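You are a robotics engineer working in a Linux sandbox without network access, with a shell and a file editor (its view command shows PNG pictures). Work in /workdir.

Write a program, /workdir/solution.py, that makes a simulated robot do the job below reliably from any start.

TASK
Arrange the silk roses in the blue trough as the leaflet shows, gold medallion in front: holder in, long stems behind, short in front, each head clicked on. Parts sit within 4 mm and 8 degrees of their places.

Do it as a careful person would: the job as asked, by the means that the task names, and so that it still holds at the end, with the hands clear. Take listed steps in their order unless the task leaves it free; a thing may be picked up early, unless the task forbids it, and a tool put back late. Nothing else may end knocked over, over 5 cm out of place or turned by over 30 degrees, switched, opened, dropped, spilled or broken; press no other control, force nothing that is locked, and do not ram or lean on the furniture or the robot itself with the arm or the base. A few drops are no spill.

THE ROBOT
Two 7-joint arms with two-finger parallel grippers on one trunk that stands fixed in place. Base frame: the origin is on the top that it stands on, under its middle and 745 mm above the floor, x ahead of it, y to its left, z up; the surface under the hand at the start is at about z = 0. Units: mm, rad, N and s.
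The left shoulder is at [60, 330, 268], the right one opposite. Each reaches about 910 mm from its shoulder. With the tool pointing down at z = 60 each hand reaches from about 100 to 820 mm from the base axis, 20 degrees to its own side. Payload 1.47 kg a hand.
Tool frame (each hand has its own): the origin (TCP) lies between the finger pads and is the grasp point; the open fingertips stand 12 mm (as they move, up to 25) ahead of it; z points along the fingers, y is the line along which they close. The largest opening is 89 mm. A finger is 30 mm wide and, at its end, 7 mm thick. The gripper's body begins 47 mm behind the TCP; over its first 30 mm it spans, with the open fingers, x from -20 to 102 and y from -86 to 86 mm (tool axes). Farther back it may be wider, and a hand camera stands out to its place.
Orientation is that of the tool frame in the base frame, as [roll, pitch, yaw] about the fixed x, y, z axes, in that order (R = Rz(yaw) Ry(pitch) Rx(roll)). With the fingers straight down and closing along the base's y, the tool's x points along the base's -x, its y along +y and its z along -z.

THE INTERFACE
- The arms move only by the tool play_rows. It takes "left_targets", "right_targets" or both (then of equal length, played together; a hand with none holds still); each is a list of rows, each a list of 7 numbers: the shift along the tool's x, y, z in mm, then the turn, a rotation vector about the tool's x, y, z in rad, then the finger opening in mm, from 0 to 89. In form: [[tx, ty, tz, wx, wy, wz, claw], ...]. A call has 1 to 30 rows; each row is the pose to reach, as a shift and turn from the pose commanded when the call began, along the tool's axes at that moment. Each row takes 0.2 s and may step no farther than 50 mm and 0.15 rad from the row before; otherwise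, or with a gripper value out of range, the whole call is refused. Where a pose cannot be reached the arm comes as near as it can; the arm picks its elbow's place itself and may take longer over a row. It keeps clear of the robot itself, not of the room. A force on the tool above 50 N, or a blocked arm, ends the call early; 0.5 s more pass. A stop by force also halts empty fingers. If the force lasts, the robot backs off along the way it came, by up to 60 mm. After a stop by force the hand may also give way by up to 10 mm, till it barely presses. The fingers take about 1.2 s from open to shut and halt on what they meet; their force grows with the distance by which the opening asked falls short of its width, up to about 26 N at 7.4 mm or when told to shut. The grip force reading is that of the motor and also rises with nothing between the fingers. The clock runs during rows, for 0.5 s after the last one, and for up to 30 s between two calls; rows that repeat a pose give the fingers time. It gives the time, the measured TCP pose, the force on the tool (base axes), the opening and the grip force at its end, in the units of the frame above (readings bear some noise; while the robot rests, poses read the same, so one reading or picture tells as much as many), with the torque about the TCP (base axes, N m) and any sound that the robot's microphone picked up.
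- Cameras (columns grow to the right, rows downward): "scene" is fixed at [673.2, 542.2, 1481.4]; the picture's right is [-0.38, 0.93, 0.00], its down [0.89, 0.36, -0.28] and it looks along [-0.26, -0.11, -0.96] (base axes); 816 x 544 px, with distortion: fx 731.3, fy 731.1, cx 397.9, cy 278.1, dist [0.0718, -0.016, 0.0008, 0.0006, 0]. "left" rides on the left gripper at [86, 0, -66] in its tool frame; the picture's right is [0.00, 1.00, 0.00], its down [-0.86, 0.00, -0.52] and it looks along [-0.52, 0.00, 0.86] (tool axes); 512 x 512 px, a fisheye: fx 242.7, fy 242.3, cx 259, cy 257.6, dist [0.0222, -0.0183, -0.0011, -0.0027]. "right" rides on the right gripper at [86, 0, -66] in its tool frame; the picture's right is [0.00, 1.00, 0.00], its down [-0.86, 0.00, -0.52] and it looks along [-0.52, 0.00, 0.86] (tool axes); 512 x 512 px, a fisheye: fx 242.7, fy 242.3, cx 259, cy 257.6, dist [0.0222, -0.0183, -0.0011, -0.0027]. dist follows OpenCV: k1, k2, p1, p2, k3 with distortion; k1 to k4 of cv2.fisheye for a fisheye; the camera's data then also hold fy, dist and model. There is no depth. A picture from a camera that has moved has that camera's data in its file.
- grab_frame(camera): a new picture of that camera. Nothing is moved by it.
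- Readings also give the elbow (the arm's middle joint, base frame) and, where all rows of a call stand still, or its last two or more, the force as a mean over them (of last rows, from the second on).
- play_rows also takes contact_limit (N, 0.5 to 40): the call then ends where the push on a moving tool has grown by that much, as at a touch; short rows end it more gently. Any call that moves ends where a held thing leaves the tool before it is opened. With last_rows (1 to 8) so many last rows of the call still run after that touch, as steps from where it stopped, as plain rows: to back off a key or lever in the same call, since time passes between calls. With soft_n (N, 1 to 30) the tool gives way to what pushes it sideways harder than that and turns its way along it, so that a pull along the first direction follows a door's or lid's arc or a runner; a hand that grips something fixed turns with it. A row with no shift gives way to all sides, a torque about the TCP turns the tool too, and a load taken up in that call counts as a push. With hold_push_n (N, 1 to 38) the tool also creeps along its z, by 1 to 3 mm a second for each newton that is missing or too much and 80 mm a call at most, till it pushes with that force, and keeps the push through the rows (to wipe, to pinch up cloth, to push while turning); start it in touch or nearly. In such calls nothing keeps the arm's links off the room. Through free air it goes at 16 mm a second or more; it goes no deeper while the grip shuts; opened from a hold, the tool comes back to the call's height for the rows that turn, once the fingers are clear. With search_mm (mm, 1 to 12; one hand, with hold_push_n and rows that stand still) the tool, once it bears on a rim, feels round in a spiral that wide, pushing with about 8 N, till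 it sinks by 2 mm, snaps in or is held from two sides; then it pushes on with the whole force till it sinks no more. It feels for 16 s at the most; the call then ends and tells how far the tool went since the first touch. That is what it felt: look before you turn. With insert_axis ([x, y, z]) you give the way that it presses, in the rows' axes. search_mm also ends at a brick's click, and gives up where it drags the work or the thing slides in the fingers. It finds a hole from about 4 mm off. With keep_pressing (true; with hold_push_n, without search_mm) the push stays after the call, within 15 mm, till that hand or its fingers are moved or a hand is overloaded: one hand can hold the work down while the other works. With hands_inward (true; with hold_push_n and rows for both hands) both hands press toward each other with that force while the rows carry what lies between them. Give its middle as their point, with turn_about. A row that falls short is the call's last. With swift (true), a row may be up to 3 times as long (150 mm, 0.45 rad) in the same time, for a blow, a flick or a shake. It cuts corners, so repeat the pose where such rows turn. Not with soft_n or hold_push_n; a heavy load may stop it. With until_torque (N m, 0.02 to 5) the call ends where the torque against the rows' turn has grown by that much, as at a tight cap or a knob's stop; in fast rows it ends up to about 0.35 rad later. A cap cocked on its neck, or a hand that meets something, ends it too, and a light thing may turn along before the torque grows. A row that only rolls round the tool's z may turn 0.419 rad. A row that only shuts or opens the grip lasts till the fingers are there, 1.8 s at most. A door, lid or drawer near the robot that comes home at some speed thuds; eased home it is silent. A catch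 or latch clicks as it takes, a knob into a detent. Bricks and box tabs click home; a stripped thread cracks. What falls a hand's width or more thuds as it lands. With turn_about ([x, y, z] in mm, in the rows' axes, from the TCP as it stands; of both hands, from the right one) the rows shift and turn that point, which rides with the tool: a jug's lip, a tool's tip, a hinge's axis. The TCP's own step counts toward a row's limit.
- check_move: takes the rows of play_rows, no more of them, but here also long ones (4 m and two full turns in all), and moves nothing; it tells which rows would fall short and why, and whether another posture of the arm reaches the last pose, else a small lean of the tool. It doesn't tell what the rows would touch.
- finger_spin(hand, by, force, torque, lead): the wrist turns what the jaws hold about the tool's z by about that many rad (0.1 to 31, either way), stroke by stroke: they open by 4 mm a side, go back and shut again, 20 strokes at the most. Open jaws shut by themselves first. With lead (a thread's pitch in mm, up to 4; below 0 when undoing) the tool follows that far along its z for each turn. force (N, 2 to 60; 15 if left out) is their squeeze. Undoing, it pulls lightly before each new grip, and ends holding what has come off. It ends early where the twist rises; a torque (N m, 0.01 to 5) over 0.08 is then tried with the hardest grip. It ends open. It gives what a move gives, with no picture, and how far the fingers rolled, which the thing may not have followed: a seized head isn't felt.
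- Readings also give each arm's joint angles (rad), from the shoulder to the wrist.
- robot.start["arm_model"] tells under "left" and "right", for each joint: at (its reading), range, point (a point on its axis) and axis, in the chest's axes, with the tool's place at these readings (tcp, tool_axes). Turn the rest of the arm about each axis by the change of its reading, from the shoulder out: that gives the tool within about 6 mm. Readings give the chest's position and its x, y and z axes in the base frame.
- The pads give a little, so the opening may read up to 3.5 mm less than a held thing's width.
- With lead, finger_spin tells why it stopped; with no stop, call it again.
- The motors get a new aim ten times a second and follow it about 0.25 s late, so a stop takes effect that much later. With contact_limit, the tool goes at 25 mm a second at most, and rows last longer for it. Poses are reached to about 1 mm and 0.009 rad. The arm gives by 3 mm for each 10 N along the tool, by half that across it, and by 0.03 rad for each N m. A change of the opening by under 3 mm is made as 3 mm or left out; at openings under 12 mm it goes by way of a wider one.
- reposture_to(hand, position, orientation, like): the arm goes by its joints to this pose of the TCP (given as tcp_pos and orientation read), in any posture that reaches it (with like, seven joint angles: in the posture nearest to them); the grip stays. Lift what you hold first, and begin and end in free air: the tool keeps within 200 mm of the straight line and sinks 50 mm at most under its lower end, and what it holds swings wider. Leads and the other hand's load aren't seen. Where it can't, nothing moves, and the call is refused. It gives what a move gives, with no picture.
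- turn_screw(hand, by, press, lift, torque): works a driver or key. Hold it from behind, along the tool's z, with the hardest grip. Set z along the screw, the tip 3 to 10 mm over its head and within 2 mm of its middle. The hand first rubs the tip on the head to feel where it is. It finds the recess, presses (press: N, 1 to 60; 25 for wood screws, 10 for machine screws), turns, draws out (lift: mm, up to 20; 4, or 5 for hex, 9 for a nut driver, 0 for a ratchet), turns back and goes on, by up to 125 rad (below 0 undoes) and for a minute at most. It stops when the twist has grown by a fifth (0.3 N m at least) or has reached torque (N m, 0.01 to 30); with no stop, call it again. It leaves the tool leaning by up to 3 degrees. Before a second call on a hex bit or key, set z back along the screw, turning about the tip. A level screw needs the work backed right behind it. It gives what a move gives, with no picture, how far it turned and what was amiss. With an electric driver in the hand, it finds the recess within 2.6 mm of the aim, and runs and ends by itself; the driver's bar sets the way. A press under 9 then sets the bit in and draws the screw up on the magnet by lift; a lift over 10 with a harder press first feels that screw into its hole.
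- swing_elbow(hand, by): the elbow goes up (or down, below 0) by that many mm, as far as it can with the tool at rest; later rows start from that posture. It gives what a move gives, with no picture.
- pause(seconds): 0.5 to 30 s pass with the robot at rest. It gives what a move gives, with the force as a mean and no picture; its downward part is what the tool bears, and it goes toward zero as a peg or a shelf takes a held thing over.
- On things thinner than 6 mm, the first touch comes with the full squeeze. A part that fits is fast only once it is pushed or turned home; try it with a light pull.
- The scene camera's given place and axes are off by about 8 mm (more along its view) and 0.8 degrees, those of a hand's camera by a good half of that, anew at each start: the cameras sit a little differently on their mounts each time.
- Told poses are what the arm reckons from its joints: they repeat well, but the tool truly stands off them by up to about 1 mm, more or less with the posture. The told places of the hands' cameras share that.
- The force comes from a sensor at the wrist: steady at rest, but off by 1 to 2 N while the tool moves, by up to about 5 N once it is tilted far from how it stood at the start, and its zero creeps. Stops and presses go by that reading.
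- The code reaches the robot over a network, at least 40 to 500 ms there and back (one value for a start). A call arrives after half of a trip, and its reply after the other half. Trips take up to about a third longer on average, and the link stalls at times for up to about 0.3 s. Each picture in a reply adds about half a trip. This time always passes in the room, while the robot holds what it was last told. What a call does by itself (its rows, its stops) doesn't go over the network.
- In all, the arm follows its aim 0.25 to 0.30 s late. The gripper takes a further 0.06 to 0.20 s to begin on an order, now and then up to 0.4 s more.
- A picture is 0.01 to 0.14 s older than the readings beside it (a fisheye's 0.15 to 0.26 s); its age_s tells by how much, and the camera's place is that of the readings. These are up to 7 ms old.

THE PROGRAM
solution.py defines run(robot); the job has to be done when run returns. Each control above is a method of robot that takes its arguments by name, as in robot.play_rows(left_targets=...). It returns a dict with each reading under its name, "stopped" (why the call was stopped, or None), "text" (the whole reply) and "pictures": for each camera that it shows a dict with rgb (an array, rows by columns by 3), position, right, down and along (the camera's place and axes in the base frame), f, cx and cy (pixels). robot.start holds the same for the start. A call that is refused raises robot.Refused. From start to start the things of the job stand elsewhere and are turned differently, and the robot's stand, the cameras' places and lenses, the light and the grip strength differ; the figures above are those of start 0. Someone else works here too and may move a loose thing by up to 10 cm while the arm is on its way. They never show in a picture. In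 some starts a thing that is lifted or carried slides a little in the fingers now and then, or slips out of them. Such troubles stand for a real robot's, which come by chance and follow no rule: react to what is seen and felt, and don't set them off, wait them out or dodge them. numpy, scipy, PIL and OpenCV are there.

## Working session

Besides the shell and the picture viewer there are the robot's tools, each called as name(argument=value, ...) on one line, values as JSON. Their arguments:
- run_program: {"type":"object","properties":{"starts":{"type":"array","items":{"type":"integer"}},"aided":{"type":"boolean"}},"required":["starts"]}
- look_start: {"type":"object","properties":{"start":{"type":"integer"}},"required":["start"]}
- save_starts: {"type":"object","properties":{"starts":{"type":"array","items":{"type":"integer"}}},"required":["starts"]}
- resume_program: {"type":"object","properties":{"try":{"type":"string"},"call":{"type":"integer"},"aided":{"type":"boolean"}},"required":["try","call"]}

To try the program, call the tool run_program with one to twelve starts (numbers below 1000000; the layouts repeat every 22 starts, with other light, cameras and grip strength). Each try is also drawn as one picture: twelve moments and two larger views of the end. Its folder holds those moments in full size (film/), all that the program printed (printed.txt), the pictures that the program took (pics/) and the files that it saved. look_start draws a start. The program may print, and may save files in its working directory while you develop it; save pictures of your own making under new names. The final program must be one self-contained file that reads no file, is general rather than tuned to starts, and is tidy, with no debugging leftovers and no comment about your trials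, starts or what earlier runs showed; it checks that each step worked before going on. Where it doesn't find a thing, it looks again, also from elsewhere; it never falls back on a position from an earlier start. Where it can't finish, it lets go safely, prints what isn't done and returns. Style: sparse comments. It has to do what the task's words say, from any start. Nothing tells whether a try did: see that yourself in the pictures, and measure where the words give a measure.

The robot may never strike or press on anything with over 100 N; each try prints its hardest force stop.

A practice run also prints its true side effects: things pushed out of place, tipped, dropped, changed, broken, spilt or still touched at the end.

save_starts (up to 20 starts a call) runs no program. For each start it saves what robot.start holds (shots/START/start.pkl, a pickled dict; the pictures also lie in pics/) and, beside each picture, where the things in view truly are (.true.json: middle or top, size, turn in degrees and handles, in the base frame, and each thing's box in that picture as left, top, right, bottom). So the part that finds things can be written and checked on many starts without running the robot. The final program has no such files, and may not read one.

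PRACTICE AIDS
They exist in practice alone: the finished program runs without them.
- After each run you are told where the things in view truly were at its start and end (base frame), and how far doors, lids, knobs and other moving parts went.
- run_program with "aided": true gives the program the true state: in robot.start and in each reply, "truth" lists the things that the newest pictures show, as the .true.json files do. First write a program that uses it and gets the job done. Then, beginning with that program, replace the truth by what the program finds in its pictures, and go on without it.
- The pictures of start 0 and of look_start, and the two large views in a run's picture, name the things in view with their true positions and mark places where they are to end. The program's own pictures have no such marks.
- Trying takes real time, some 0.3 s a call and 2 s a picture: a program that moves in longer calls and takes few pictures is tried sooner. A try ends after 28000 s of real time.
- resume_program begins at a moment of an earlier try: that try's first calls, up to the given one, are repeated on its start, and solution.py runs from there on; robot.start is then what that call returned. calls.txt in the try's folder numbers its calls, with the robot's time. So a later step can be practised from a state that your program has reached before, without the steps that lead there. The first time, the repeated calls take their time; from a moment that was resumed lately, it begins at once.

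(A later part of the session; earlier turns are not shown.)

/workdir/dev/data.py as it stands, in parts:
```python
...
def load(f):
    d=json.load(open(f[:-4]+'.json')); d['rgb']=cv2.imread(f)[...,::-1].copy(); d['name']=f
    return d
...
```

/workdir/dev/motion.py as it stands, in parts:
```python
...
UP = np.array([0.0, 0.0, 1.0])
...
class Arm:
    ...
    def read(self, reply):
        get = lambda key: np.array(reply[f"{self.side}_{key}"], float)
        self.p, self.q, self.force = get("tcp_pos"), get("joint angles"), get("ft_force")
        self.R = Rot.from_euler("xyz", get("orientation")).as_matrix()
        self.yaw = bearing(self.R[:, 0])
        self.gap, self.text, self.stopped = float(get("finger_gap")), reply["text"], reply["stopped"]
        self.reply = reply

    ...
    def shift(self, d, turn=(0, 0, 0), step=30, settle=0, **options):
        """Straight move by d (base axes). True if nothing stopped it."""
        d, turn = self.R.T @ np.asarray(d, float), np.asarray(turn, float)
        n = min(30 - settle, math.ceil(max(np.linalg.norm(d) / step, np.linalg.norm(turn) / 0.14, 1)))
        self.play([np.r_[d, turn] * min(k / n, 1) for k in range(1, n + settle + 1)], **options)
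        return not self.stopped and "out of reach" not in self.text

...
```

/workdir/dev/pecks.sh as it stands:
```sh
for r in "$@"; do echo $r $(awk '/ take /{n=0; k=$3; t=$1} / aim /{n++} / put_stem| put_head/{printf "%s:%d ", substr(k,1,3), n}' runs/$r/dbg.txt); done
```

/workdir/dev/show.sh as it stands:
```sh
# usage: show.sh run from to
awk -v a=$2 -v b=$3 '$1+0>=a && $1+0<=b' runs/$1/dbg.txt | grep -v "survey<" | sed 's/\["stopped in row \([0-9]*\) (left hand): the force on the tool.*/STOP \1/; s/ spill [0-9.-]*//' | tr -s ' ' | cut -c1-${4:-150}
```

run_program(starts=[148,124,170,168,1,3,4,5], aided=true)

```text
start 148: the program ran to its end; ended at 788 s after 472 calls; force stops 0; side effects: none; picture: runs/028_start148/film.png
truly, at the start (base frame, mm): blue flower trough middle [300.0, 312.0, 47.0], turned 90.0 degrees; green stem holder middle [445.0, 312.0, 43.0], turned 90.0 degrees; long rose stem middle [276.0, -19.0, 73.0], turned -180.0 degrees; long rose stem middle [276.0, 56.0, 73.0], turned -180.0 degrees; long rose stem middle [275.0, 131.0, 73.0], turned -180.0 degrees; short rose stem middle [471.0, -80.0, 11.0], turned 58.0 degrees; short rose stem middle [406.0, 57.0, 56.0], turned -180.0 degrees; short rose stem middle [405.0, 132.0, 56.0], turned -180.0 degrees; white silk rose middle [404.0, 569.0, 42.0], turned 90.0 degrees; red silk rose middle [284.0, 486.0, 42.0], turned 90.0 degrees; white silk rose middle [283.0, 650.0, 42.0], turned 90.0 degrees; pink silk rose middle [404.0, 487.0, 42.0], turned 90.0 degrees; yellow silk rose middle [403.0, 651.0, 42.0], turned 90.0 degrees; pink silk rose middle [284.0, 568.0, 42.0], turned 90.0 degrees; brown work board middle [345.0, 312.0, 16.0], turned 90.0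 degrees
truly, at the end (base frame, mm): blue flower trough middle [300.0, 312.0, 47.0], turned 90.0 degrees; green stem holder middle [299.0, 312.0, 70.0], turned 91.0 degrees; long rose stem middle [272.0, 246.0, 108.0], turned 90.0 degrees; long rose stem middle [269.0, 378.0, 108.0], turned 91.0 degrees; long rose stem middle [270.0, 312.0, 108.0], turned 91.0 degrees; short rose stem middle [327.0, 247.0, 91.0], turned -90.0 degrees; short rose stem middle [326.0, 378.0, 91.0], turned 90.0 degrees; short rose stem middle [327.0, 312.0, 91.0], turned 92.0 degrees; white silk rose middle [272.0, 246.0, 185.0], turned 105.0 degrees; red silk rose middle [270.0, 312.0, 185.0], turned 90.0 degrees; white silk rose middle [269.0, 378.0, 185.0], turned 91.0 degrees; pink silk rose middle [327.0, 247.0, 150.0], turned 91.0 degrees; yellow silk rose middle [327.0, 312.0, 150.0], turned 103.0 degrees; pink silk rose middle [326.0, 378.0, 150.0], turned 91.0 degrees; brown work board middle [345.0, 312.0, 16.0], turned 90.0 degrees

start 124: the program ran to its end; ended at 2154 s after 1442 calls; force stops 0; side effects: none; picture: runs/028_start124/film.png
truly, at the start (base frame, mm): blue flower trough middle [311.0, 327.0, 47.0], turned 91.0 degrees; green stem holder middle [456.0, 330.0, 43.0], turned 91.0 degrees; long rose stem middle [281.0, -20.0, 22.0], turned 55.0 degrees; long rose stem middle [291.0, 72.0, 73.0], turned -179.0 degrees; long rose stem middle [289.0, 147.0, 73.0], turned -179.0 degrees; short rose stem middle [422.0, 0.0, 56.0], turned -179.0 degrees; short rose stem middle [421.0, 74.0, 56.0], turned -179.0 degrees; short rose stem middle [419.0, 149.0, 56.0], turned -179.0 degrees; white silk rose middle [411.0, 586.0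, 42.0], turned 91.0 degrees; red silk rose middle [292.0, 502.0, 42.0], turned 91.0 degrees; white silk rose middle [289.0, 666.0, 42.0], turned 91.0 degrees; pink silk rose middle [412.0, 504.0, 42.0], turned 91.0 degrees; yellow silk rose middle [409.0, 668.0, 42.0], turned 91.0 degrees; pink silk rose middle [291.0, 584.0, 42.0], turned 91.0 degrees; brown work board middle [356.0, 328.0, 16.0], turned 91.0 degrees
truly, at the end (base frame, mm): blue flower trough middle [310.0, 296.0, 47.0], turned 92.0 degrees; green stem holder middle [308.0, 294.0, 70.0], turned 92.0 degrees; long rose stem middle [286.0, -64.0, 18.0], turned 98.0 degrees; long rose stem middle [280.0, 361.0, 108.0], turned 96.0 degrees; long rose stem middle [280.0, 294.0, 108.0], turned 103.0 degrees; short rose stem middle [338.0, 229.0, 91.0], turned 103.0 degrees; short rose stem middle [334.0, 361.0, 91.0], turned 91.0 degrees; short rose stem middle [336.0, 295.0, 91.0], turned 81.0 degrees; white silk rose middle [282.0, 364.0, 185.0], turned 88.0 degrees; red silk rose middle [303.0, 426.0, 36.0], turned -31.0 degrees; white silk rose middle [285.0, 626.0, 42.0], turned 91.0 degrees; pink silk rose middle [412.0, 434.0, 27.0], turned 69.0 degrees; yellow silk rose middle [409.0, 574.0, 34.0], turned -72.0 degrees; pink silk rose middle [288.0, 539.0, 42.0], turned 84.0 degrees; brown work board middle [355.0, 289.0, 16.0], turned 92.0 degrees
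long stem: the arm met something on its way
letting go: it slipped out of the fingers (long)
long stem: the fingers don't get down beside the stem
long stem: the fingers don't get down beside the stem
long stem: the fingers don't get down beside the stem
not done: long stem
pink head: the head doesn't click on
pink head: the head isn't where it was
pink head: the head isn't where it was
pink head: the head isn't where it was
not done: pink head
yellow head: the head doesn't click on
yellow head: the head isn't where it was
yellow head: the head isn't where it was
yellow head: the head isn't where it was
not done: yellow head
pink head: the head isn't where it was
pink head: the head isn't where it was
pink head: the head isn't where it was
pink head: the head isn't where it was
not done: pink head
not done: white head
red head: the head doesn't click on
red head: none is seen
red head: none is seen
red head: none is seen
not done: red head

start 170: the program ran to its end; ended at 759 s after 472 calls; force stops 0; side effects: none; picture: runs/028_start170/film.png
truly, at the start (base frame, mm): blue flower trough middle [300.0, 312.0, 47.0], turned 90.0 degrees; green stem holder middle [445.0, 312.0, 43.0], turned 90.0 degrees; long rose stem middle [276.0, -19.0, 73.0], turned -180.0 degrees; long rose stem middle [276.0, 56.0, 73.0], turned -180.0 degrees; long rose stem middle [275.0, 131.0, 73.0], turned -180.0 degrees; short rose stem middle [471.0, -80.0, 11.0], turned 58.0 degrees; short rose stem middle [406.0, 57.0, 56.0], turned -180.0 degrees; short rose stem middle [405.0, 132.0, 56.0], turned -180.0 degrees; white silk rose middle [404.0, 569.0, 42.0], turned 90.0 degrees; red silk rose middle [284.0, 486.0, 42.0], turned 90.0 degrees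; white silk rose middle [283.0, 650.0, 42.0], turned 90.0 degrees; pink silk rose middle [404.0, 487.0, 42.0], turned 90.0 degrees; yellow silk rose middle [403.0, 651.0, 42.0], turned 90.0 degrees; pink silk rose middle [284.0, 568.0, 42.0], turned 90.0 degrees; brown work board middle [345.0, 312.0, 16.0], turned 90.0 degrees; rose leaflet middle [22.0, 658.0, 133.0], turned 97.0 degrees
truly, at the end (base frame, mm): blue flower trough middle [300.0, 312.0, 47.0], turned 90.0 degrees; green stem holder middle [299.0, 313.0, 70.0], turned 90.0 degrees; long rose stem middle [271.0, 247.0, 108.0], turned 89.0 degrees; long rose stem middle [270.0, 378.0, 108.0], turned 89.0 degrees; long rose stem middle [271.0, 313.0, 108.0], turned 90.0 degrees; short rose stem middle [327.0, 247.0, 91.0], turned -91.0 degrees; short rose stem middle [327.0, 379.0, 91.0], turned 89.0 degrees; short rose stem middle [326.0, 313.0, 91.0], turned 90.0 degrees; white silk rose middle [271.0, 247.0, 185.0], turned 90.0 degrees; red silk rose middle [271.0, 313.0, 185.0], turned 90.0 degrees; white silk rose middle [270.0, 378.0, 185.0], turned 90.0 degrees; pink silk rose middle [327.0, 247.0, 150.0], turned 90.0 degrees; yellow silk rose middle [326.0, 313.0, 150.0], turned 90.0 degrees; pink silk rose middle [327.0, 379.0, 150.0], turned 90.0 degrees; brown work board middle [345.0, 312.0, 16.0], turned 90.0 degrees

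start 168: the program ran to its end; ended at 882 s after 477 calls; force stops 0; side effects: none; picture: runs/028_start168/film.png
truly, at the start (base frame, mm): blue flower trough middle [311.0, 327.0, 47.0], turned 91.0 degrees; green stem holder middle [456.0, 330.0, 43.0], turned 91.0 degrees; long rose stem middle [281.0, -21.0, 22.0], turned 55.0 degrees; long rose stem middle [291.0, 72.0, 73.0], turned -179.0 degrees; long rose stem middle [289.0, 147.0, 73.0], turned -179.0 degrees; short rose stem middle [422.0, -1.0, 56.0], turned -179.0 degrees; short rose stem middle [421.0, 74.0, 56.0], turned -179.0 degrees; short rose stem middle [419.0, 149.0, 56.0], turned -179.0 degrees; white silk rose middle [411.0, 586.0, 42.0], turned 91.0 degrees; red silk rose middle [292.0, 502.0, 42.0], turned 91.0 degrees; white silk rose middle [289.0, 666.0, 42.0], turned 91.0 degrees; pink silk rose middle [412.0, 504.0, 42.0], turned 91.0 degrees; yellow silk rose middle [409.0, 668.0, 42.0], turned 91.0 degrees; pink silk rose middle [291.0, 584.0, 42.0], turned 91.0 degrees; rose leaflet middle [9.0, 658.0, 133.0], turned 89.0 degrees; brown work board middle [356.0, 328.0, 16.0], turned 91.0 degrees
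truly, at the end (base frame, mm): blue flower trough middle [311.0, 327.0, 47.0], turned 91.0 degrees; green stem holder middle [312.0, 329.0, 70.0], turned 91.0 degrees; long rose stem middle [285.0, 262.0, 108.0], turned -92.0 degrees; long rose stem middle [284.0, 394.0, 108.0], turned 92.0 degrees; long rose stem middle [284.0, 329.0, 108.0], turned 91.0 degrees; short rose stem middle [340.0, 263.0, 91.0], turned 90.0 degrees; short rose stem middle [339.0, 395.0, 91.0], turned 90.0 degrees; short rose stem middle [340.0, 330.0, 91.0], turned 90.0 degrees; white silk rose middle [285.0, 262.0, 185.0], turned 92.0 degrees; red silk rose middle [284.0, 328.0, 185.0], turned 92.0 degrees; white silk rose middle [284.0, 394.0, 185.0], turned 92.0 degrees; pink silk rose middle [340.0, 263.0, 150.0], turned 91.0 degrees; yellow silk rose middle [340.0, 330.0, 150.0], turned 92.0 degrees; pink silk rose middle [339.0, 395.0, 150.0], turned 92.0 degrees; brown work board middle [356.0, 328.0, 16.0], turned 91.0 degrees

start 1: the program ran to its end; ended at 942 s after 480 calls; force stops 0; side effects: none; picture: runs/028_start1/film.png
truly, at the start (base frame, mm): blue flower trough middle [306.0, 272.0, 47.0], turned 88.0 degrees; green stem holder middle [434.0, 297.0, 43.0], turned -93.0 degrees; long rose stem middle [267.0, -57.0, 73.0], turned 178.0 degrees; long rose stem middle [270.0, 18.0, 73.0], turned 178.0 degrees; long rose stem middle [273.0, 93.0, 73.0], turned 178.0 degrees; short rose stem middle [397.0, -62.0, 56.0], turned 178.0 degrees; short rose stem middle [400.0, 13.0, 56.0], turned 178.0 degrees; short rose stem middle [403.0, 88.0, 56.0], turned 178.0 degrees; white silk rose middle [421.0, 524.0, 42.0], turned 88.0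 degrees; red silk rose middle [298.0, 447.0, 42.0], turned 88.0 degrees; white silk rose middle [305.0, 611.0, 42.0], turned 88.0 degrees; pink silk rose middle [418.0, 442.0, 42.0], turned 88.0 degrees; yellow silk rose middle [425.0, 606.0, 42.0], turned 88.0 degrees; pink silk rose middle [301.0, 529.0, 42.0], turned 88.0 degrees; brown work board middle [350.0, 270.0, 16.0], turned 88.0 degrees
truly, at the end (base frame, mm): blue flower trough middle [306.0, 272.0, 47.0], turned 88.0 degrees; green stem holder middle [307.0, 272.0, 70.0], turned -93.0 degrees; long rose stem middle [277.0, 208.0, 108.0], turned 88.0 degrees; long rose stem middle [282.0, 340.0, 108.0], turned 86.0 degrees; long rose stem middle [280.0, 274.0, 108.0], turned 88.0 degrees; short rose stem middle [332.0, 205.0, 91.0], turned 86.0 degrees; short rose stem middle [338.0, 338.0, 91.0], turned 89.0 degrees; short rose stem middle [335.0, 271.0, 91.0], turned 86.0 degrees; white silk rose middle [277.0, 208.0, 185.0], turned 85.0 degrees; red silk rose middle [280.0, 274.0, 185.0], turned 85.0 degrees; white silk rose middle [282.0, 340.0, 185.0], turned 85.0 degrees; pink silk rose middle [332.0, 205.0, 150.0], turned 85.0 degrees; yellow silk rose middle [335.0, 271.0, 150.0], turned 84.0 degrees; pink silk rose middle [338.0, 338.0, 150.0], turned 85.0 degrees; brown work board middle [350.0, 270.0, 16.0], turned 88.0 degrees

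start 3: the program ran to its end; ended at 736 s after 440 calls; force stops 0; side effects: none; picture: runs/028_start3/film.png
truly, at the start (base frame, mm): blue flower trough middle [307.0, 272.0, 47.0], turned 89.0 degrees; green stem holder middle [452.0, 270.0, 43.0], turned 89.0 degrees; long rose stem middle [278.0, -58.0, 73.0], turned 179.0 degrees; long rose stem middle [279.0, 17.0, 73.0], turned 179.0 degrees; long rose stem middle [280.0, 92.0, 73.0], turned 179.0 degrees; short rose stem middle [408.0, -59.0, 56.0], turned 179.0 degrees; short rose stem middle [409.0, 16.0, 56.0], turned 179.0 degrees; short rose stem middle [410.0, 91.0, 56.0], turned 179.0 degrees; white silk rose middle [414.0, 528.0, 42.0], turned 89.0 degrees; red silk rose middle [293.0, 447.0, 42.0], turned 89.0 degrees; white silk rose middle [295.0, 611.0, 42.0], turned 89.0 degrees; pink silk rose middle [413.0, 446.0, 42.0], turned 89.0 degrees; yellow silk rose middle [415.0, 610.0, 42.0], turned 89.0 degrees; pink silk rose middle [294.0, 529.0, 42.0], turned 89.0 degrees; brown work board middle [352.0, 271.0, 16.0], turned 89.0 degrees; rose leaflet middle [11.0, 619.0, 133.0], turned 72.0 degrees
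truly, at the end (base frame, mm): blue flower trough middle [307.0, 272.0, 47.0], turned 89.0 degrees; green stem holder middle [307.0, 272.0, 70.0], turned 88.0 degrees; long rose stem middle [278.0, 207.0, 108.0], turned 88.0 degrees; long rose stem middle [281.0, 339.0, 108.0], turned 89.0 degrees; long rose stem middle [278.0, 274.0, 108.0], turned 88.0 degrees; short rose stem middle [333.0, 206.0, 91.0], turned 89.0 degrees; short rose stem middle [337.0, 338.0, 91.0], turned 89.0 degrees; short rose stem middle [335.0, 272.0, 91.0], turned 88.0 degrees; white silk rose middle [278.0, 207.0, 185.0], turned 88.0 degrees; red silk rose middle [278.0, 274.0, 185.0], turned 88.0 degrees; white silk rose middle [281.0, 339.0, 185.0], turned 89.0 degrees; pink silk rose middle [333.0, 206.0, 150.0], turned 88.0 degrees; yellow silk rose middle [335.0, 272.0, 150.0], turned 81.0 degrees; pink silk rose middle [337.0, 338.0, 150.0], turned 88.0 degrees; brown work board middle [352.0, 271.0, 16.0], turned 89.0 degrees

start 4: the program ran to its end; ended at 647 s after 439 calls; force stops 0; side effects: none; picture: runs/028_start4/film.png
truly, at the start (base frame, mm): blue flower trough middle [257.0, 279.0, 47.0], turned 91.0 degrees; green stem holder middle [402.0, 281.0, 43.0], turned 91.0 degrees; long rose stem middle [236.0, -51.0, 73.0], turned -179.0 degrees; long rose stem middle [235.0, 24.0, 73.0], turned -179.0 degrees; long rose stem middle [234.0, 99.0, 73.0], turned -179.0 degrees; short rose stem middle [366.0, -50.0, 56.0], turned -179.0 degrees; short rose stem middle [365.0, 25.0, 56.0], turned -179.0 degrees; short rose stem middle [364.0, 100.0, 56.0], turned -179.0 degrees; white silk rose middle [360.0, 537.0, 42.0], turned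 91.0 degrees; red silk rose middle [240.0, 454.0, 42.0], turned 91.0 degrees; white silk rose middle [239.0, 618.0, 42.0], turned 91.0 degrees; pink silk rose middle [360.0, 455.0, 42.0], turned 91.0 degrees; yellow silk rose middle [359.0, 619.0, 42.0], turned 91.0 degrees; pink silk rose middle [240.0, 536.0, 42.0], turned 91.0 degrees; brown work board middle [302.0, 280.0, 16.0], turned 91.0 degrees
truly, at the end (base frame, mm): blue flower trough middle [257.0, 279.0, 47.0], turned 91.0 degrees; green stem holder middle [259.0, 281.0, 70.0], turned 90.0 degrees; long rose stem middle [230.0, 215.0, 108.0], turned 90.0 degrees; long rose stem middle [231.0, 347.0, 108.0], turned 89.0 degrees; long rose stem middle [230.0, 281.0, 108.0], turned 89.0 degrees; short rose stem middle [287.0, 216.0, 91.0], turned 90.0 degrees; short rose stem middle [286.0, 347.0, 91.0], turned 90.0 degrees; short rose stem middle [287.0, 281.0, 91.0], turned 91.0 degrees; white silk rose middle [230.0, 215.0, 185.0], turned 91.0 degrees; red silk rose middle [230.0, 281.0, 185.0], turned 91.0 degrees; white silk rose middle [231.0, 347.0, 185.0], turned 90.0 degrees; pink silk rose middle [287.0, 216.0, 150.0], turned 90.0 degrees; yellow silk rose middle [287.0, 281.0, 150.0], turned 91.0 degrees; pink silk rose middle [286.0, 347.0, 150.0], turned 101.0 degrees; brown work board middle [302.0, 280.0, 16.0], turned 91.0 degrees

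start 5: the program ran to its end; ended at 726 s after 440 calls; force stops 0; side effects: none; picture: runs/028_start5/film.png
truly, at the start (base frame, mm): blue flower trough middle [303.0, 328.0, 47.0], turned 86.0 degrees; green stem holder middle [448.0, 319.0, 43.0], turned 86.0 degrees; long rose stem middle [257.0, 0.0, 73.0], turned 176.0 degrees; long rose stem middle [261.0, 75.0, 73.0], turned 176.0 degrees; long rose stem middle [266.0, 150.0, 73.0], turned 176.0 degrees; short rose stem middle [386.0, -8.0, 56.0], turned 176.0 degrees; short rose stem middle [391.0, 67.0, 56.0], turned 176.0 degrees; short rose stem middle [396.0, 142.0, 56.0], turned 176.0 degrees; white silk rose middle [425.0, 578.0, 42.0], turned 86.0 degrees; red silk rose middle [299.0, 504.0, 42.0], turned 86.0 degrees; white silk rose middle [310.0, 667.0, 42.0], turned 86.0 degrees; pink silk rose middle [419.0, 496.0, 42.0], turned 86.0 degrees; yellow silk rose middle [430.0, 660.0, 42.0], turned 86.0 degrees; pink silk rose middle [305.0, 586.0, 42.0], turned 86.0 degrees; brown work board middle [348.0, 325.0, 16.0], turned 86.0 degrees
truly, at the end (base frame, mm): blue flower trough middle [303.0, 328.0, 47.0], turned 86.0 degrees; green stem holder middle [304.0, 329.0, 70.0], turned 86.0 degrees; long rose stem middle [272.0, 265.0, 108.0], turned 86.0 degrees; long rose stem middle [280.0, 397.0, 108.0], turned 87.0 degrees; long rose stem middle [275.0, 331.0, 108.0], turned 86.0 degrees; short rose stem middle [327.0, 260.0, 91.0], turned 87.0 degrees; short rose stem middle [336.0, 393.0, 91.0], turned 86.0 degrees; short rose stem middle [332.0, 327.0, 91.0], turned 86.0 degrees; white silk rose middle [272.0, 265.0, 185.0], turned 82.0 degrees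; red silk rose middle [275.0, 331.0, 185.0], turned 82.0 degrees; white silk rose middle [280.0, 397.0, 185.0], turned 82.0 degrees; pink silk rose middle [327.0, 260.0, 150.0], turned 82.0 degrees; yellow silk rose middle [332.0, 327.0, 150.0], turned 82.0 degrees; pink silk rose middle [336.0, 393.0, 150.0], turned 82.0 degrees; brown work board middle [348.0, 325.0, 16.0], turned 86.0 degrees
```

```bash
cd /workdir && grep -n "TROUBLE" runs/028_start124/dbg.txt | head -8; t=$(grep -m1 "TROUBLE" runs/028_start124/dbg.txt | awk '{print int($1)}'); sh dev/show.sh 028_start124 $((t-60)) $((t+75)) 200; python dev/final.py 028_start148 028_start170 028_start168 028_start1 028_start3 028_start4 028_start5; sh dev/pecks.sh 028_start148 028_start170 028_start168 028_start1 028_start3 028_start4 028_start5
```

```text
92: 243.3 TROUBLE the arm met something on its way
93: 244.2 TROUBLE it slipped out of the fingers (long)
115: 310.7 TROUBLE the fingers don't get down beside the stem
135: 369.2 TROUBLE the fingers don't get down beside the stem
154: 426.9 TROUBLE the fingers don't get down beside the stem
360: 946.2 TROUBLE the head doesn't click on
372: 995.9 TROUBLE the head isn't where it was
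383:1026.5 TROUBLE the head isn't where it was
 183.6 aim [281.35 391.99 86.81]
 188.1 X [279.4 392. 164.2] [-0.3 0. 1.5] STOP 7
 190.4 peck True
 190.4 put_stem 
 193.7 look 36 check_stem<plant [311.8 312.2 224.7] 1.93 23.7
 195.8 look 37 track<approach [285.7 174.8 225.1] 1.59 23.7
 195.8 fit refit_trough trough [311.22 326.59 0. ] d [-0.03 -0.06 0. ] dyaw 0.1 share 0.99 err [ 0.22 -0.41 -0. ] yaw 0.2 tilt 0.0/0
 195.8 spot_hole [282.52 259.5 80. ]
 205.2 look 38 pick_lying<stand_up [279. -19.2 110.5] 0.59 19.5
 217.0 look 39 pick_lying<stand_up [277.9 -19.6 109.4] -1.81 19.5
 217.0 fit best_fit long [219.16 14.8 22.45] d [-0.22 0.29 0.27] dyaw -0.1 share 0.93 err [-1.29 0.78 2.82] yaw -0.2 tilt 88.8/89
 238.6 take long [-94.34 0. 19.49] gap 8.0
 243.3 X [298.8 -37.4 284.2] [-0.1 0.6 -0.3] ['heard: thud', 'stopped (left hand): the held thing left the tool; the commanded pose is now the measured one']
 243.3 TROUBLE the arm met something on its way
 244.2 TROUBLE it slipped out of the fingers (long)
 267.4 fit best_fit short [426.49 -42.13 9. ] d [-0.24 0.04 0. ] dyaw -0.2 share 0.83 err [ 0.49 -0.13 -0.5 ] yaw -4.3 tilt 0.0/4
 267.4 fit best_fit short [421.73 111.25 9. ] d [-0.17 0.06 0. ] dyaw -0.3 share 0.83 err [ 0.73 -0.75 -0.5 ] yaw 0.6 tilt 0.0/0
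 267.4 fit best_fit short [424.45 34.52 9. ] d [-0.12 0.04 0. ] dyaw -0.1 share 0.85 err [ 1.45 -0.48 -0.5 ] yaw -0.3 tilt 0.0/2
 267.4 fit best_fit long [221.73 -74.19 24.26] d [ 0.6 -0.18 -0.17] dyaw -0.3 share 0.86 err [-1.09 -1.38 1.04] yaw -0.1 tilt 94.7/95
 267.4 take_stock [('short', [426.0, -42.0, 9.0], 0.0), ('short', [422.0, 111.0, 9.0], 0.0), ('short', [424.0, 35.0, 9.0], 0.0), ('long', [222.0, -74.0, 24.0], 1.7), ('pink', [416.0, 458.0, 52.0], 0.0
 273.9 look 46 track<approach [285.7 173.8 224.9] 1.59 89.0
 273.9 fit refit_trough trough [310.19 295.5 0. ] d [ -1.06 -31.15 0. ] dyaw 0.5 share 0.99 err [ 0.19 -0.5 -0. ] yaw -0.5 tilt 0.0/0
 273.9 fit refit_trough trough [310.19 295.53 0. ] d [0.01 0.03 0. ] dyaw 0.0 share 0.99 err [ 0.19 -0.47 -0. ] yaw -0.4 tilt 0.0/0
 275.4 look 47 track<approach [286.4 142.8 224.9] 1.59 89.0
 275.4 fit refit_trough trough [310.53 295.24 0. ] d [ 0.34 -0.29 0. ] dyaw -0.0 share 0.99 err [ 0.53 -0.76 -0. ] yaw -0.4 tilt 0.0/0
 275.4 spot_hole [282.44 230.05 80. ]
 285.2 look 48 pick_lying<stand_up [285.2 -65. 109.5] 1.34 20.5
 296.6 look 49 pick_lying<stand_up [285. -65.3 110.2] -1.54 20.5
 296.6 fit best_fit long [221.21 -73.37 26.58] d [-0.31 0.04 -0.02] dyaw -0.0 share 0.93 err [-1.64 -0.78 2.64] yaw -0.2 tilt 95.3/95
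 310.7 X [314.2 -61.1 56.2] [-0.2 0. 1.8] STOP 3
 310.7 TROUBLE the fingers don't get down beside the stem
028_start148 holder 1.0 | 0.0 1.4 2.0 1.0 3.0 2.0 | 0.0/y15 1.4 2.0 1.0/y13 3.0 2.0
028_start170 holder 1.4 | 1.4 1.4 1.4 2.2 2.0 1.4 | 1.4 1.4 1.4 2.2 2.0 1.4
028_start168 holder 2.2 | 1.7 1.5 2.7 2.7 2.6 1.9 | 1.7 1.5 1.8 2.7 2.6 1.9
028_start1 holder 1.0 | 1.6 0.3 2.2 1.0 2.0 2.0 | 1.6 0.3 2.2 1.0 2.0 2.0
028_start3 holder 0.0 | 0.5 1.0 1.8 0.5 1.0 1.0 | 0.5 1.0 1.8 0.5/y-8 1.0 1.0
028_start4 holder 2.8 | 2.5 2.6 2.7 2.5 4.0 2.6 | 2.5 2.6 2.7 2.5 4.0 2.6/y10
028_start5 holder 1.4 | 1.8 0.7 1.0 1.4 1.3 1.2 | 1.8 0.7 1.0 1.4 1.3 1.2
028_start148 lon:1 lon:1 lon:2 sho:4 sho:2 pin:1 yel:1 pin:1 whi:2 red:1 whi:1
028_start170 lon:1 lon:1 lon:1 sho:1 sho:4 pin:1 yel:1 pin:1 whi:2 red:1 whi:1
028_start168 lon:1 lon:5 sho:2 sho:1 sho:2 pin:1 yel:1 pin:1 whi:1 red:1 whi:1
028_start1 lon:8 lon:1 lon:1 sho:2 sho:2 sho:2 pin:1 yel:1 pin:1 whi:2 red:1 whi:1
028_start3 lon:1 lon:2 lon:4 sho:2 sho:1 sho:2 pin:1 yel:1 pin:1 whi:1 red:1 whi:1
028_start4 lon:1 lon:1 lon:1 sho:3 sho:2 sho:2 pin:1 yel:1 pin:1 whi:1 red:1 whi:1
028_start5 lon:1 lon:1 lon:4 sho:1 sho:1 sho:1 pin:1 yel:2 pin:1 whi:2 red:1 whi:1
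```

View /workdir/runs/028_start124/film.png

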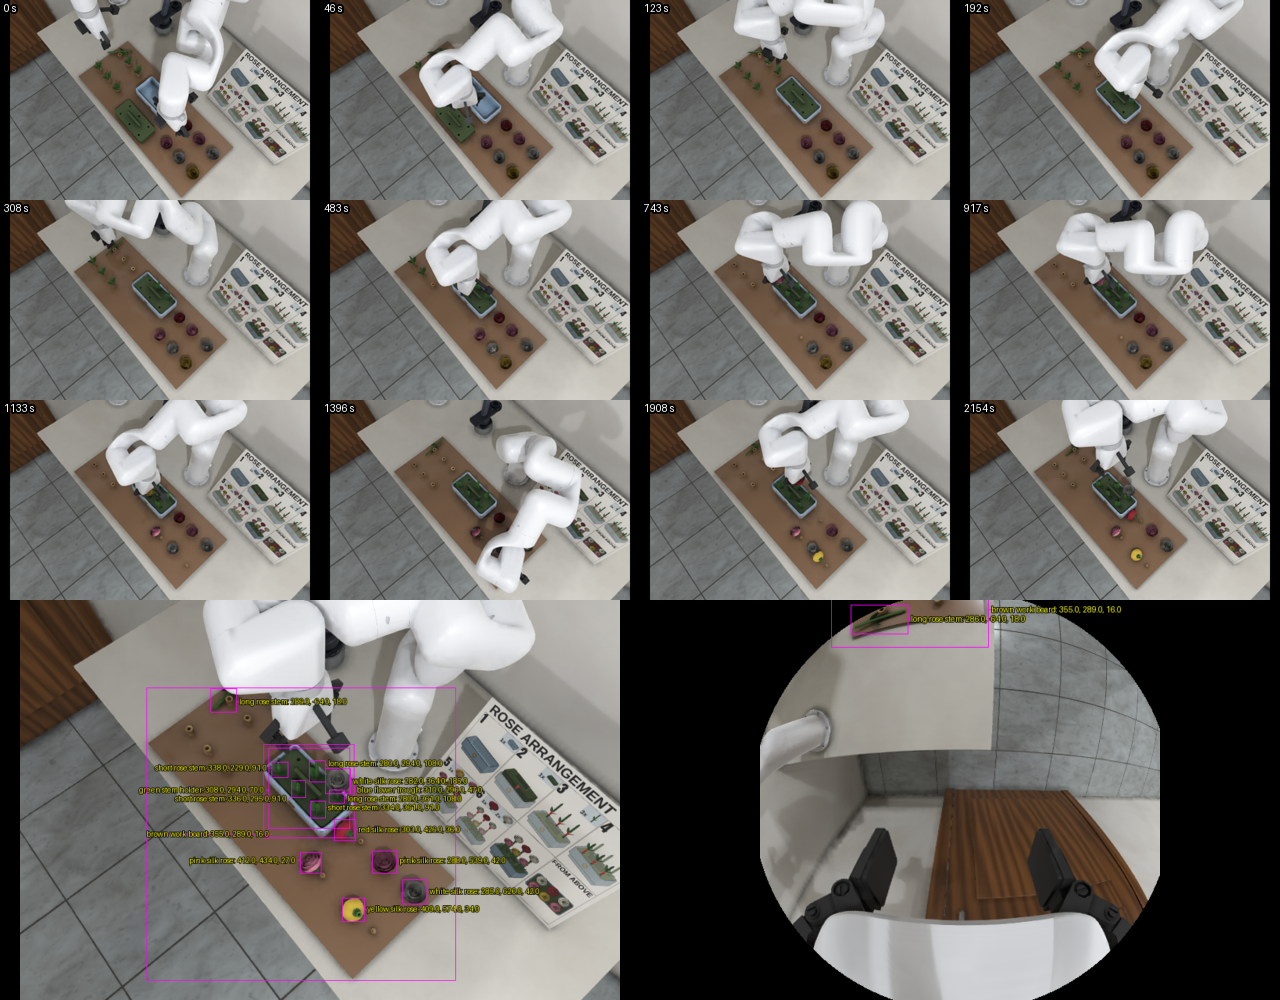

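```bash
cd /workdir && python - <<'EOF'
import json
L=json.load(open('runs/028_start124/log.json'))
for i in range(36,48):
    l=L[i]; print(i,l['t'],l['tag'],[round(x) for x in l['p']],[(t['name'][:12],t['centre']) for t in l['truth'] if 'board' in t['name'] or 'trough' in t['name'] or (t['name'].startswith('long') and t['tilt']>20)])
EOF
awk '{ if ($0 ~ /[ (]2[1-6][0-9]\.[0-9] ?s/) print }' runs/028_start124/calls.txt | cut -c1-200 | head -50; head -3 runs/028_start124/calls.txt
```

```text
36 193.7 check_stem<plant [312, 312, 225] [('blue flower ', [311.0, 327.0, 47.0]), ('long rose st', [274.0, -21.0, 21.0]), ('brown work b', [356.0, 328.0, 16.0])]
37 195.8 track<approach [286, 175, 225] [('blue flower ', [311.0, 327.0, 47.0]), ('long rose st', [274.0, -21.0, 21.0]), ('brown work b', [356.0, 328.0, 16.0])]
38 205.2 pick_lying<stand_up [279, -19, 110] [('blue flower ', [311.0, 327.0, 47.0]), ('long rose st', [274.0, -21.0, 21.0]), ('brown work b', [356.0, 328.0, 16.0])]
39 217.0 pick_lying<stand_up [278, -20, 109] [('blue flower ', [311.0, 327.0, 47.0]), ('long rose st', [274.0, -21.0, 21.0]), ('brown work b', [356.0, 328.0, 16.0])]
40 251.2 survey<take_stock [360, -40, 274] [('blue flower ', [310.0, 296.0, 47.0]), ('long rose st', [286.0, -64.0, 18.0]), ('brown work b', [355.0, 289.0, 16.0])]
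41 253.1 survey<take_stock [360, 96, 275] [('blue flower ', [310.0, 296.0, 47.0]), ('long rose st', [286.0, -64.0, 18.0]), ('brown work b', [355.0, 289.0, 16.0])]
42 255.6 survey<take_stock [360, 232, 275] [('blue flower ', [310.0, 296.0, 47.0]), ('long rose st', [286.0, -64.0, 18.0]), ('brown work b', [355.0, 289.0, 16.0])]
43 261.6 survey<take_stock [360, 368, 275] [('blue flower ', [310.0, 296.0, 47.0]), ('long rose st', [286.0, -64.0, 18.0]), ('brown work b', [355.0, 289.0, 16.0])]
44 263.4 survey<take_stock [360, 505, 276] [('blue flower ', [310.0, 296.0, 47.0]), ('long rose st', [286.0, -64.0, 18.0]), ('brown work b', [355.0, 289.0, 16.0])]
45 267.4 survey<take_stock [360, 640, 275] [('blue flower ', [310.0, 296.0, 47.0]), ('long rose st', [286.0, -64.0, 18.0]), ('brown work b', [355.0, 289.0, 16.0])]
46 273.9 track<approach [286, 174, 225] [('blue flower ', [310.0, 296.0, 47.0]), ('long rose st', [286.0, -64.0, 18.0]), ('brown work b', [355.0, 289.0, 16.0])]
47 275.4 track<approach [286, 143, 225] [('blue flower ', [310.0, 296.0, 47.0]), ('long rose st', [286.0, -64.0, 18.0]), ('brown work b', [355.0, 289.0, 16.0])]
133 212.2 s reposture_to
134 217.0 s play_rows
135 217.1 s grab_frame
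136 220.0 s play_rows
137 226.5 s reposture_to
138 231.9 s play_rows
139 233.8 s play_rows
140 236.9 s play_rows
141 238.6 s play_rows
142 240.2 s play_rows
143 242.6 s play_rows
144 243.3 s reposture_to
145 244.2 s play_rows
146 246.4 s play_rows
147 251.2 s reposture_to
148 251.4 s grab_frame
149 253.1 s reposture_to
150 253.2 s grab_frame
151 255.6 s reposture_to
152 255.7 s grab_frame
153 257.1 s reposture_to
154 258.7 s reposture_to
155 261.6 s reposture_to
156 261.7 s grab_frame
157 263.4 s reposture_to
158 263.5 s grab_frame
159 267.4 s reposture_to
160 267.5 s grab_frame
1 0.8 s play_rows
2 4.7 s play_rows
3 5.8 s play_rows
```

```bash
cd /workdir && cat > solution.py <<'EOF'
def run(robot):
    r = robot.grab_frame(camera="scene")
    print([(t['name'][:10], t['centre']) for t in r['truth'] if 'board' in t['name'] or 'long' in t['name'] or 'trough' in t['name']])
    print(robot.start['text'][:700])
    robot.grab_frame(camera="left")
EOF
```

```text
(no output)
```

resume_program(try="028_start124", call=143, aided=true)

```text
start 124: the program ran to its end; ended at 241 s after 2 calls; force stops 0; side effects: rose stem0 is still touched; picture: runs/029_start124/film.png
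truly, at the start (base frame, mm): blue flower trough middle [311.0, 327.0, 47.0], turned 91.0 degrees; green stem holder middle [456.0, 330.0, 43.0], turned 91.0 degrees; long rose stem middle [281.0, -20.0, 22.0], turned 55.0 degrees; long rose stem middle [291.0, 72.0, 73.0], turned -179.0 degrees; long rose stem middle [289.0, 147.0, 73.0], turned -179.0 degrees; short rose stem middle [422.0, 0.0, 56.0], turned -179.0 degrees; short rose stem middle [421.0, 74.0, 56.0], turned -179.0 degrees; short rose stem middle [419.0, 149.0, 56.0], turned -179.0 degrees; white silk rose middle [411.0, 586.0, 42.0], turned 91.0 degrees; red silk rose middle [292.0, 502.0, 42.0], turned 91.0 degrees; white silk rose middle [289.0, 666.0, 42.0], turned 91.0 degrees; pink silk rose middle [412.0, 504.0, 42.0], turned 91.0 degrees; yellow silk rose middle [409.0, 668.0, 42.0], turned 91.0 degrees; pink silk rose middle [291.0, 584.0, 42.0], turned 91.0 degrees; brown work board middle [356.0, 328.0, 16.0], turned 91.0 degrees
truly, at the end (base frame, mm): blue flower trough middle [310.0, 318.0, 158.0], turned 92.0 degrees; green stem holder middle [308.0, 326.0, 179.0], turned 92.0 degrees; long rose stem middle [276.0, -22.0, 238.0], turned 54.0 degrees; long rose stem middle [277.0, 401.0, 196.0], turned 92.0 degrees; long rose stem middle [279.0, 337.0, 215.0], turned 92.0 degrees; short rose stem middle [426.0, 11.0, 263.0], turned -178.0 degrees; short rose stem middle [423.0, 83.0, 241.0], turned -178.0 degrees; short rose stem middle [421.0, 154.0, 219.0], turned -178.0 degrees; white silk rose middle [407.0, 566.0, 76.0], turned 92.0 degrees; red silk rose middle [290.0, 483.0, 100.0], turned 92.0 degrees; white silk rose middle [284.0, 640.0, 52.0], turned 92.0 degrees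; pink silk rose middle [409.0, 487.0, 100.0], turned 92.0 degrees; yellow silk rose middle [404.0, 644.0, 52.0], turned 92.0 degrees; pink silk rose middle [287.0, 562.0, 76.0], turned 92.0 degrees; brown work board middle [355.0, 310.0, 128.0], turned 92.0 degrees
[('blue flowe', [310.0, 318.0, 158.0]), ('long rose ', [276.0, -22.0, 238.0]), ('long rose ', [277.0, 401.0, 196.0]), ('long rose ', [279.0, 338.0, 215.0]), ('brown work', [355.0, 310.0, 128.0])]
time_s: 240.8
left_tcp_pos: [299.9, -35.4, 275.9]
left_orientation: [-3.14, 0.0, -0.58]
left_ft_force: [0.1, 2.3, -14.3]
left_moment: [0.09, 0.14, 0.08]
left_finger_gap: 8.0
left_gripper_force: 23.8
left_joint angles: [0.536, 0.466, 0.696, 1.391, 2.843, -1.391, -2.489]
left_elbow: [187.0, 215.0, 512.0]
right_tcp_pos: [481.1, -379.3, 379.6]
right_orientation: [-3.141, -0.004, 1.576]
right_ft_force: [-0.1, 0.2, 0.3]
right_moment: [-0.03, -0.02, 0.0]
right_finger_gap: 89.0
right_gripper_force: 0.1
right_joint angles: [0.284, -0.183, -0.354, 1.789, -0.059, 1.525, -1.639]
right_elbow: [59.9, -349.1, 565.2]
left joints allow a turn about the tool's z of: [1.047, -5.585]
chest position: [0.1, 0.1,
```

```bash
cd /workdir && ls runs/028_start124/pics | grep png | sed -n 38,44p; ls runs/029_start124/pics; python - <<'EOF'
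import cv2,glob,numpy as np
f=sorted(glob.glob('runs/028_start124/pics/*left.png'))
print(f[38:42])
g=sorted(glob.glob('runs/029_start124/pics/*.png'))
ims=[cv2.imread(f[39]),cv2.imread(f[40]),cv2.imread([x for x in g if 'left' in x][-1])]
cv2.imwrite('v/a.png',np.hstack(ims))
EOF
```

```text
1015_left.png
1017_left.png
1019_left.png
1021_left.png
1024_left.png
1028_left.png
1030_left.png
176_scene.json
176_scene.png
177_left.json
177_left.png
['runs/028_start124/pics/1021_left.png', 'runs/028_start124/pics/1024_left.png', 'runs/028_start124/pics/1028_left.png', 'runs/028_start124/pics/1030_left.png']
```

View /workdir/v/a.png

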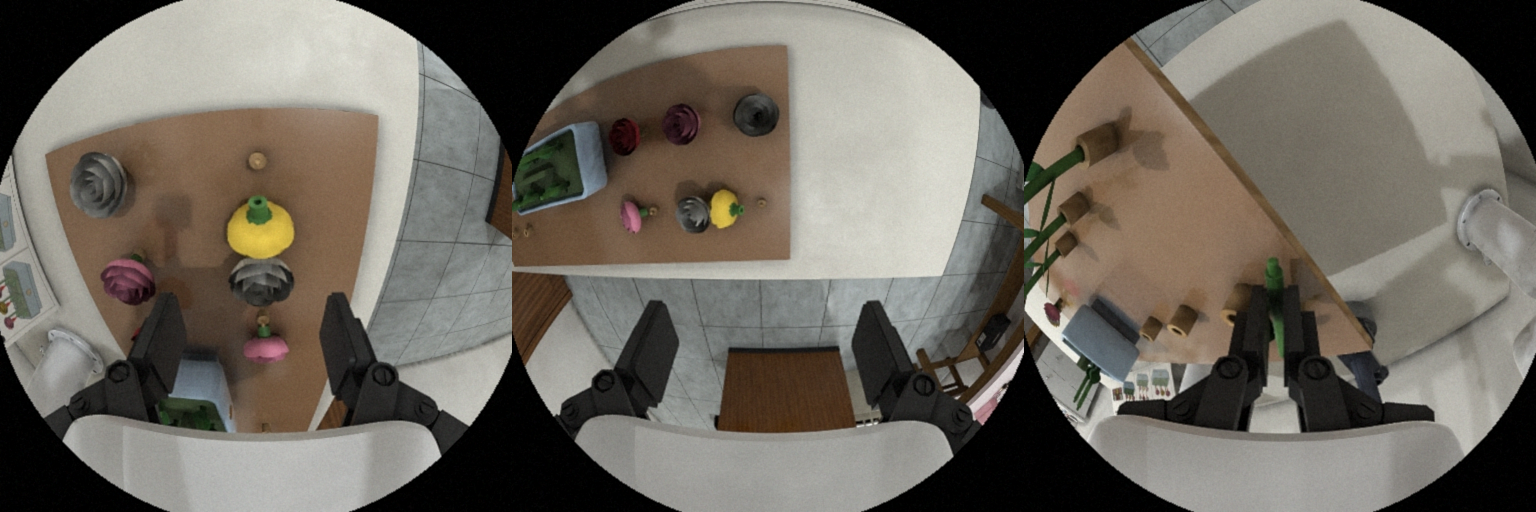

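```bash
cd /workdir && python - <<'EOF'
import cv2,glob,numpy as np,json
f=sorted(glob.glob('runs/028_start124/pics/*left.png'),key=lambda s:int(s.split('/')[-1].split('_')[0]))
g=sorted(glob.glob('runs/029_start124/pics/*.png'))
ims=[cv2.resize(cv2.imread(x)[100:356,128:384],None,fx=2,fy=2,interpolation=cv2.INTER_CUBIC) for x in (f[39],f[40])]+[cv2.resize(cv2.imread([x for x in g if 'left' in x][-1])[200:400,150:350],(512,512),interpolation=cv2.INTER_CUBIC)]
cv2.imwrite('v/a.png',np.clip(np.hstack(ims)*1.4,0,255).astype(np.uint8))
for run in ('028_start124','028_start168','027_start124','027_start146'):
    L=json.load(open(f'runs/{run}/log.json'))
    seen=[]
    for l in L:
        for t in l['truth']:
            if t['name'].startswith('long') and t['tilt']>20:
                s=(t['centre'],t['yaw'],t['tilt'],t['size'])
                if not seen or seen[-1][1]!=s: seen.append((l['t'],s))
    print(run,seen[:5])
EOF
```

```text
028_start124 [(15.4, ([281.0, -20.0, 22.0], 55.0, 89, [45.0, 20.0, 128.0])), (73.1, ([280.0, -20.0, 22.0], 55.0, 89, [45.0, 20.0, 128.0])), (135.0, ([279.0, -20.0, 22.0], 55.0, 89, [45.0, 20.0, 128.0])), (152.5, ([277.0, -21.0, 22.0], 55.0, 89, [45.0, 20.0, 128.0])), (177.2, ([276.0, -21.0, 22.0], 55.0, 89, [45.0, 20.0, 128.0]))]
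028_start168 [(15.5, ([281.0, -21.0, 22.0], 55.0, 89, [45.0, 20.0, 128.0])), (82.4, ([280.0, -21.0, 22.0], 55.0, 89, [45.0, 20.0, 128.0])), (105.8, ([279.0, -21.0, 22.0], 55.0, 89, [45.0, 20.0, 128.0])), (154.4, ([278.0, -21.0, 22.0], 55.0, 89, [45.0, 20.0, 128.0])), (174.9, ([275.0, -21.0, 21.0], 55.0, 89, [45.0, 20.0, 128.0]))]
027_start124 [(15.4, ([281.0, -20.0, 22.0], 55.0, 89, [45.0, 20.0, 128.0])), (74.0, ([280.0, -20.0, 22.0], 55.0, 89, [45.0, 20.0, 128.0])), (136.9, ([279.0, -21.0, 22.0], 55.0, 89, [45.0, 20.0, 128.0])), (156.0, ([277.0, -21.0, 22.0], 55.0, 89, [45.0, 20.0, 128.0])), (181.2, ([276.0, -21.0, 22.0], 55.0, 89, [45.0, 20.0, 128.0]))]
027_start146 [(14.5, ([281.0, -21.0, 22.0], 55.0, 89, [45.0, 20.0, 128.0])), (78.9, ([280.0, -21.0, 22.0], 55.0, 89, [45.0, 20.0, 128.0])), (149.1, ([279.0, -21.0, 22.0], 55.0, 89, [45.0, 20.0, 128.0])), (173.3, ([276.0, -21.0, 22.0], 55.0, 89, [45.0, 20.0, 128.0])), (199.1, ([275.0, -21.0, 21.0], 55.0, 89, [45.0, 20.0, 128.0]))]
```

View /workdir/v/a.png

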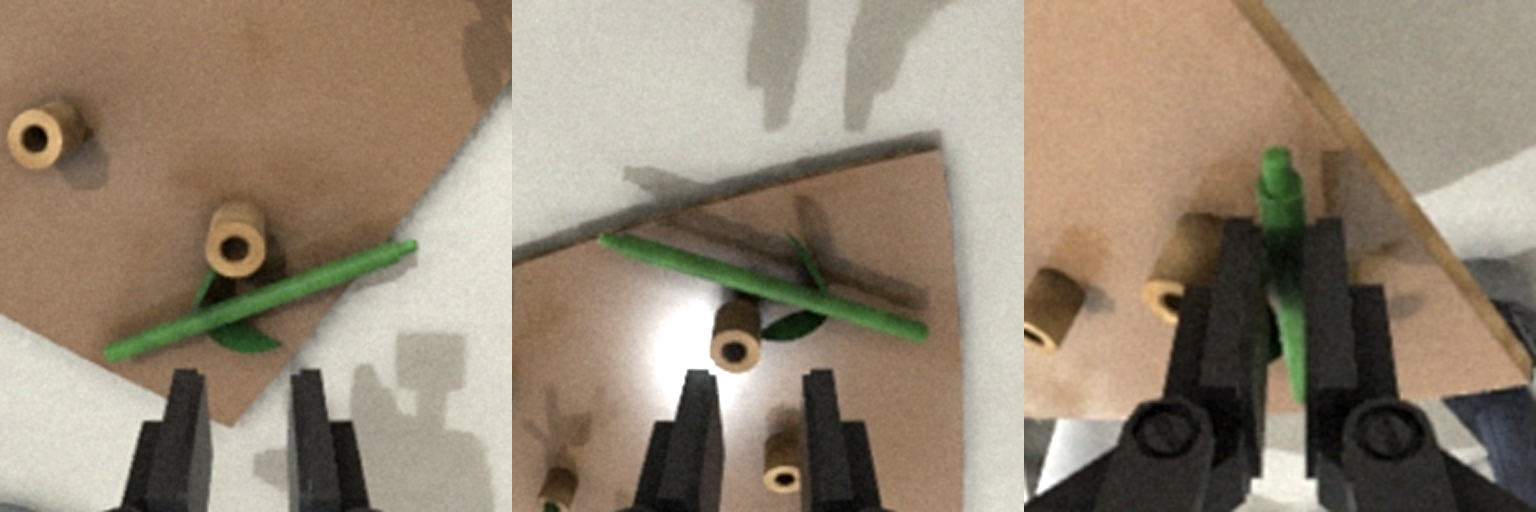

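```bash
cd /workdir && cat dev/motion.py > solution.py && cat >> solution.py <<'EOF'


def run(robot):
    np.set_printoptions(precision=1, suppress=True)
    arm = Arm.__new__(Arm); arm.robot, arm.side, arm.claw = robot, "left", 0
    arm.read(robot.start)
    def say(tag, ok):
        r = robot.grab_frame(camera="left")
        print(tag, ok, arm.p, arm.force, arm.gap, [(t['name'][:4], t['centre'], t['tilt']) for t in r['truth'] if 'board' in t['name'] or ('long' in t['name'] and t['tilt'] > 30)])
    say('start', 0)
    foot = -arm.R[:, 0]
    say('up', arm.shift(20 * UP, step=4, contact_limit=4))
    say('foot', arm.shift(15 * foot, step=4, contact_limit=6))
    say('up', arm.shift(20 * UP, step=4, contact_limit=4))
    say('side', arm.shift(15 * arm.R[:, 1], step=4, contact_limit=6))
    say('up', arm.shift(20 * UP, step=4, contact_limit=4))
EOF
```

```text
(no output)
```

resume_program(try="028_start124", call=141, aided=true)

```text
start 124: the program ran to its end; ended at 244 s after 11 calls; force stops 0; side effects: rose stem0 is still touched; picture: runs/030_start124/film.png
truly, at the start (base frame, mm): blue flower trough middle [311.0, 327.0, 47.0], turned 91.0 degrees; green stem holder middle [456.0, 330.0, 43.0], turned 91.0 degrees; long rose stem middle [281.0, -20.0, 22.0], turned 55.0 degrees; long rose stem middle [291.0, 72.0, 73.0], turned -179.0 degrees; long rose stem middle [289.0, 147.0, 73.0], turned -179.0 degrees; short rose stem middle [422.0, 0.0, 56.0], turned -179.0 degrees; short rose stem middle [421.0, 74.0, 56.0], turned -179.0 degrees; short rose stem middle [419.0, 149.0, 56.0], turned -179.0 degrees; white silk rose middle [411.0, 586.0, 42.0], turned 91.0 degrees; red silk rose middle [292.0, 502.0, 42.0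], turned 91.0 degrees; white silk rose middle [289.0, 666.0, 42.0], turned 91.0 degrees; pink silk rose middle [412.0, 504.0, 42.0], turned 91.0 degrees; yellow silk rose middle [409.0, 668.0, 42.0], turned 91.0 degrees; pink silk rose middle [291.0, 584.0, 42.0], turned 91.0 degrees; brown work board middle [356.0, 328.0, 16.0], turned 91.0 degrees
truly, at the end (base frame, mm): blue flower trough middle [311.0, 327.0, 47.0], turned 91.0 degrees; green stem holder middle [309.0, 327.0, 70.0], turned 91.0 degrees; long rose stem middle [273.0, -21.0, 22.0], turned 57.0 degrees; long rose stem middle [279.0, 392.0, 108.0], turned 91.0 degrees; long rose stem middle [281.0, 326.0, 108.0], turned 91.0 degrees; short rose stem middle [422.0, 0.0, 56.0], turned -179.0 degrees; short rose stem middle [421.0, 74.0, 56.0], turned -179.0 degrees; short rose stem middle [419.0, 149.0, 56.0], turned -179.0 degrees; white silk rose middle [411.0, 586.0, 42.0], turned 91.0 degrees; red silk rose middle [292.0, 502.0, 42.0], turned 91.0 degrees; white silk rose middle [289.0, 666.0, 42.0], turned 91.0 degrees; pink silk rose middle [412.0, 504.0, 42.0], turned 91.0 degrees; yellow silk rose middle [409.0, 668.0, 42.0], turned 91.0 degrees; pink silk rose middle [291.0, 584.0, 42.0], turned 91.0 degrees; brown work board middle [356.0, 328.0, 16.0], turned 91.0 degrees
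start 0 [298.3 -36.9  42.5] [0.1 0.8 0.4] 8.0 [('long', [274.0, -21.0, 21.0], 89), ('brow', [356.0, 328.0, 16.0], 0)]
up False [298.2 -36.9  42.6] [-0.6  1.1  0.5] 8.0 [('long', [274.0, -21.0, 21.0], 89), ('brow', [356.0, 328.0, 16.0], 0)]
foot False [297.9 -36.8  42.7] [ 0.  -1.2  0.2] 8.0 [('long', [273.0, -21.0, 22.0], 88), ('brow', [356.0, 328.0, 16.0], 0)]
up False [297.9 -36.8  42.9] [-0.5  1.   0.3] 8.0 [('long', [273.0, -21.0, 22.0], 88), ('brow', [356.0, 328.0, 16.0], 0)]
side False [297.5 -36.8  43. ] [-0.3  0.2  0.7] 8.0 [('long', [273.0, -21.0, 22.0], 89), ('brow', [356.0, 328.0, 16.0], 0)]
up False [297.6 -36.6  43.1] [-0.2  0.3  0.4] 8.0 [('long', [273.0, -21.0, 22.0], 89), ('brow', [356.0, 328.0, 16.0], 0)]
```

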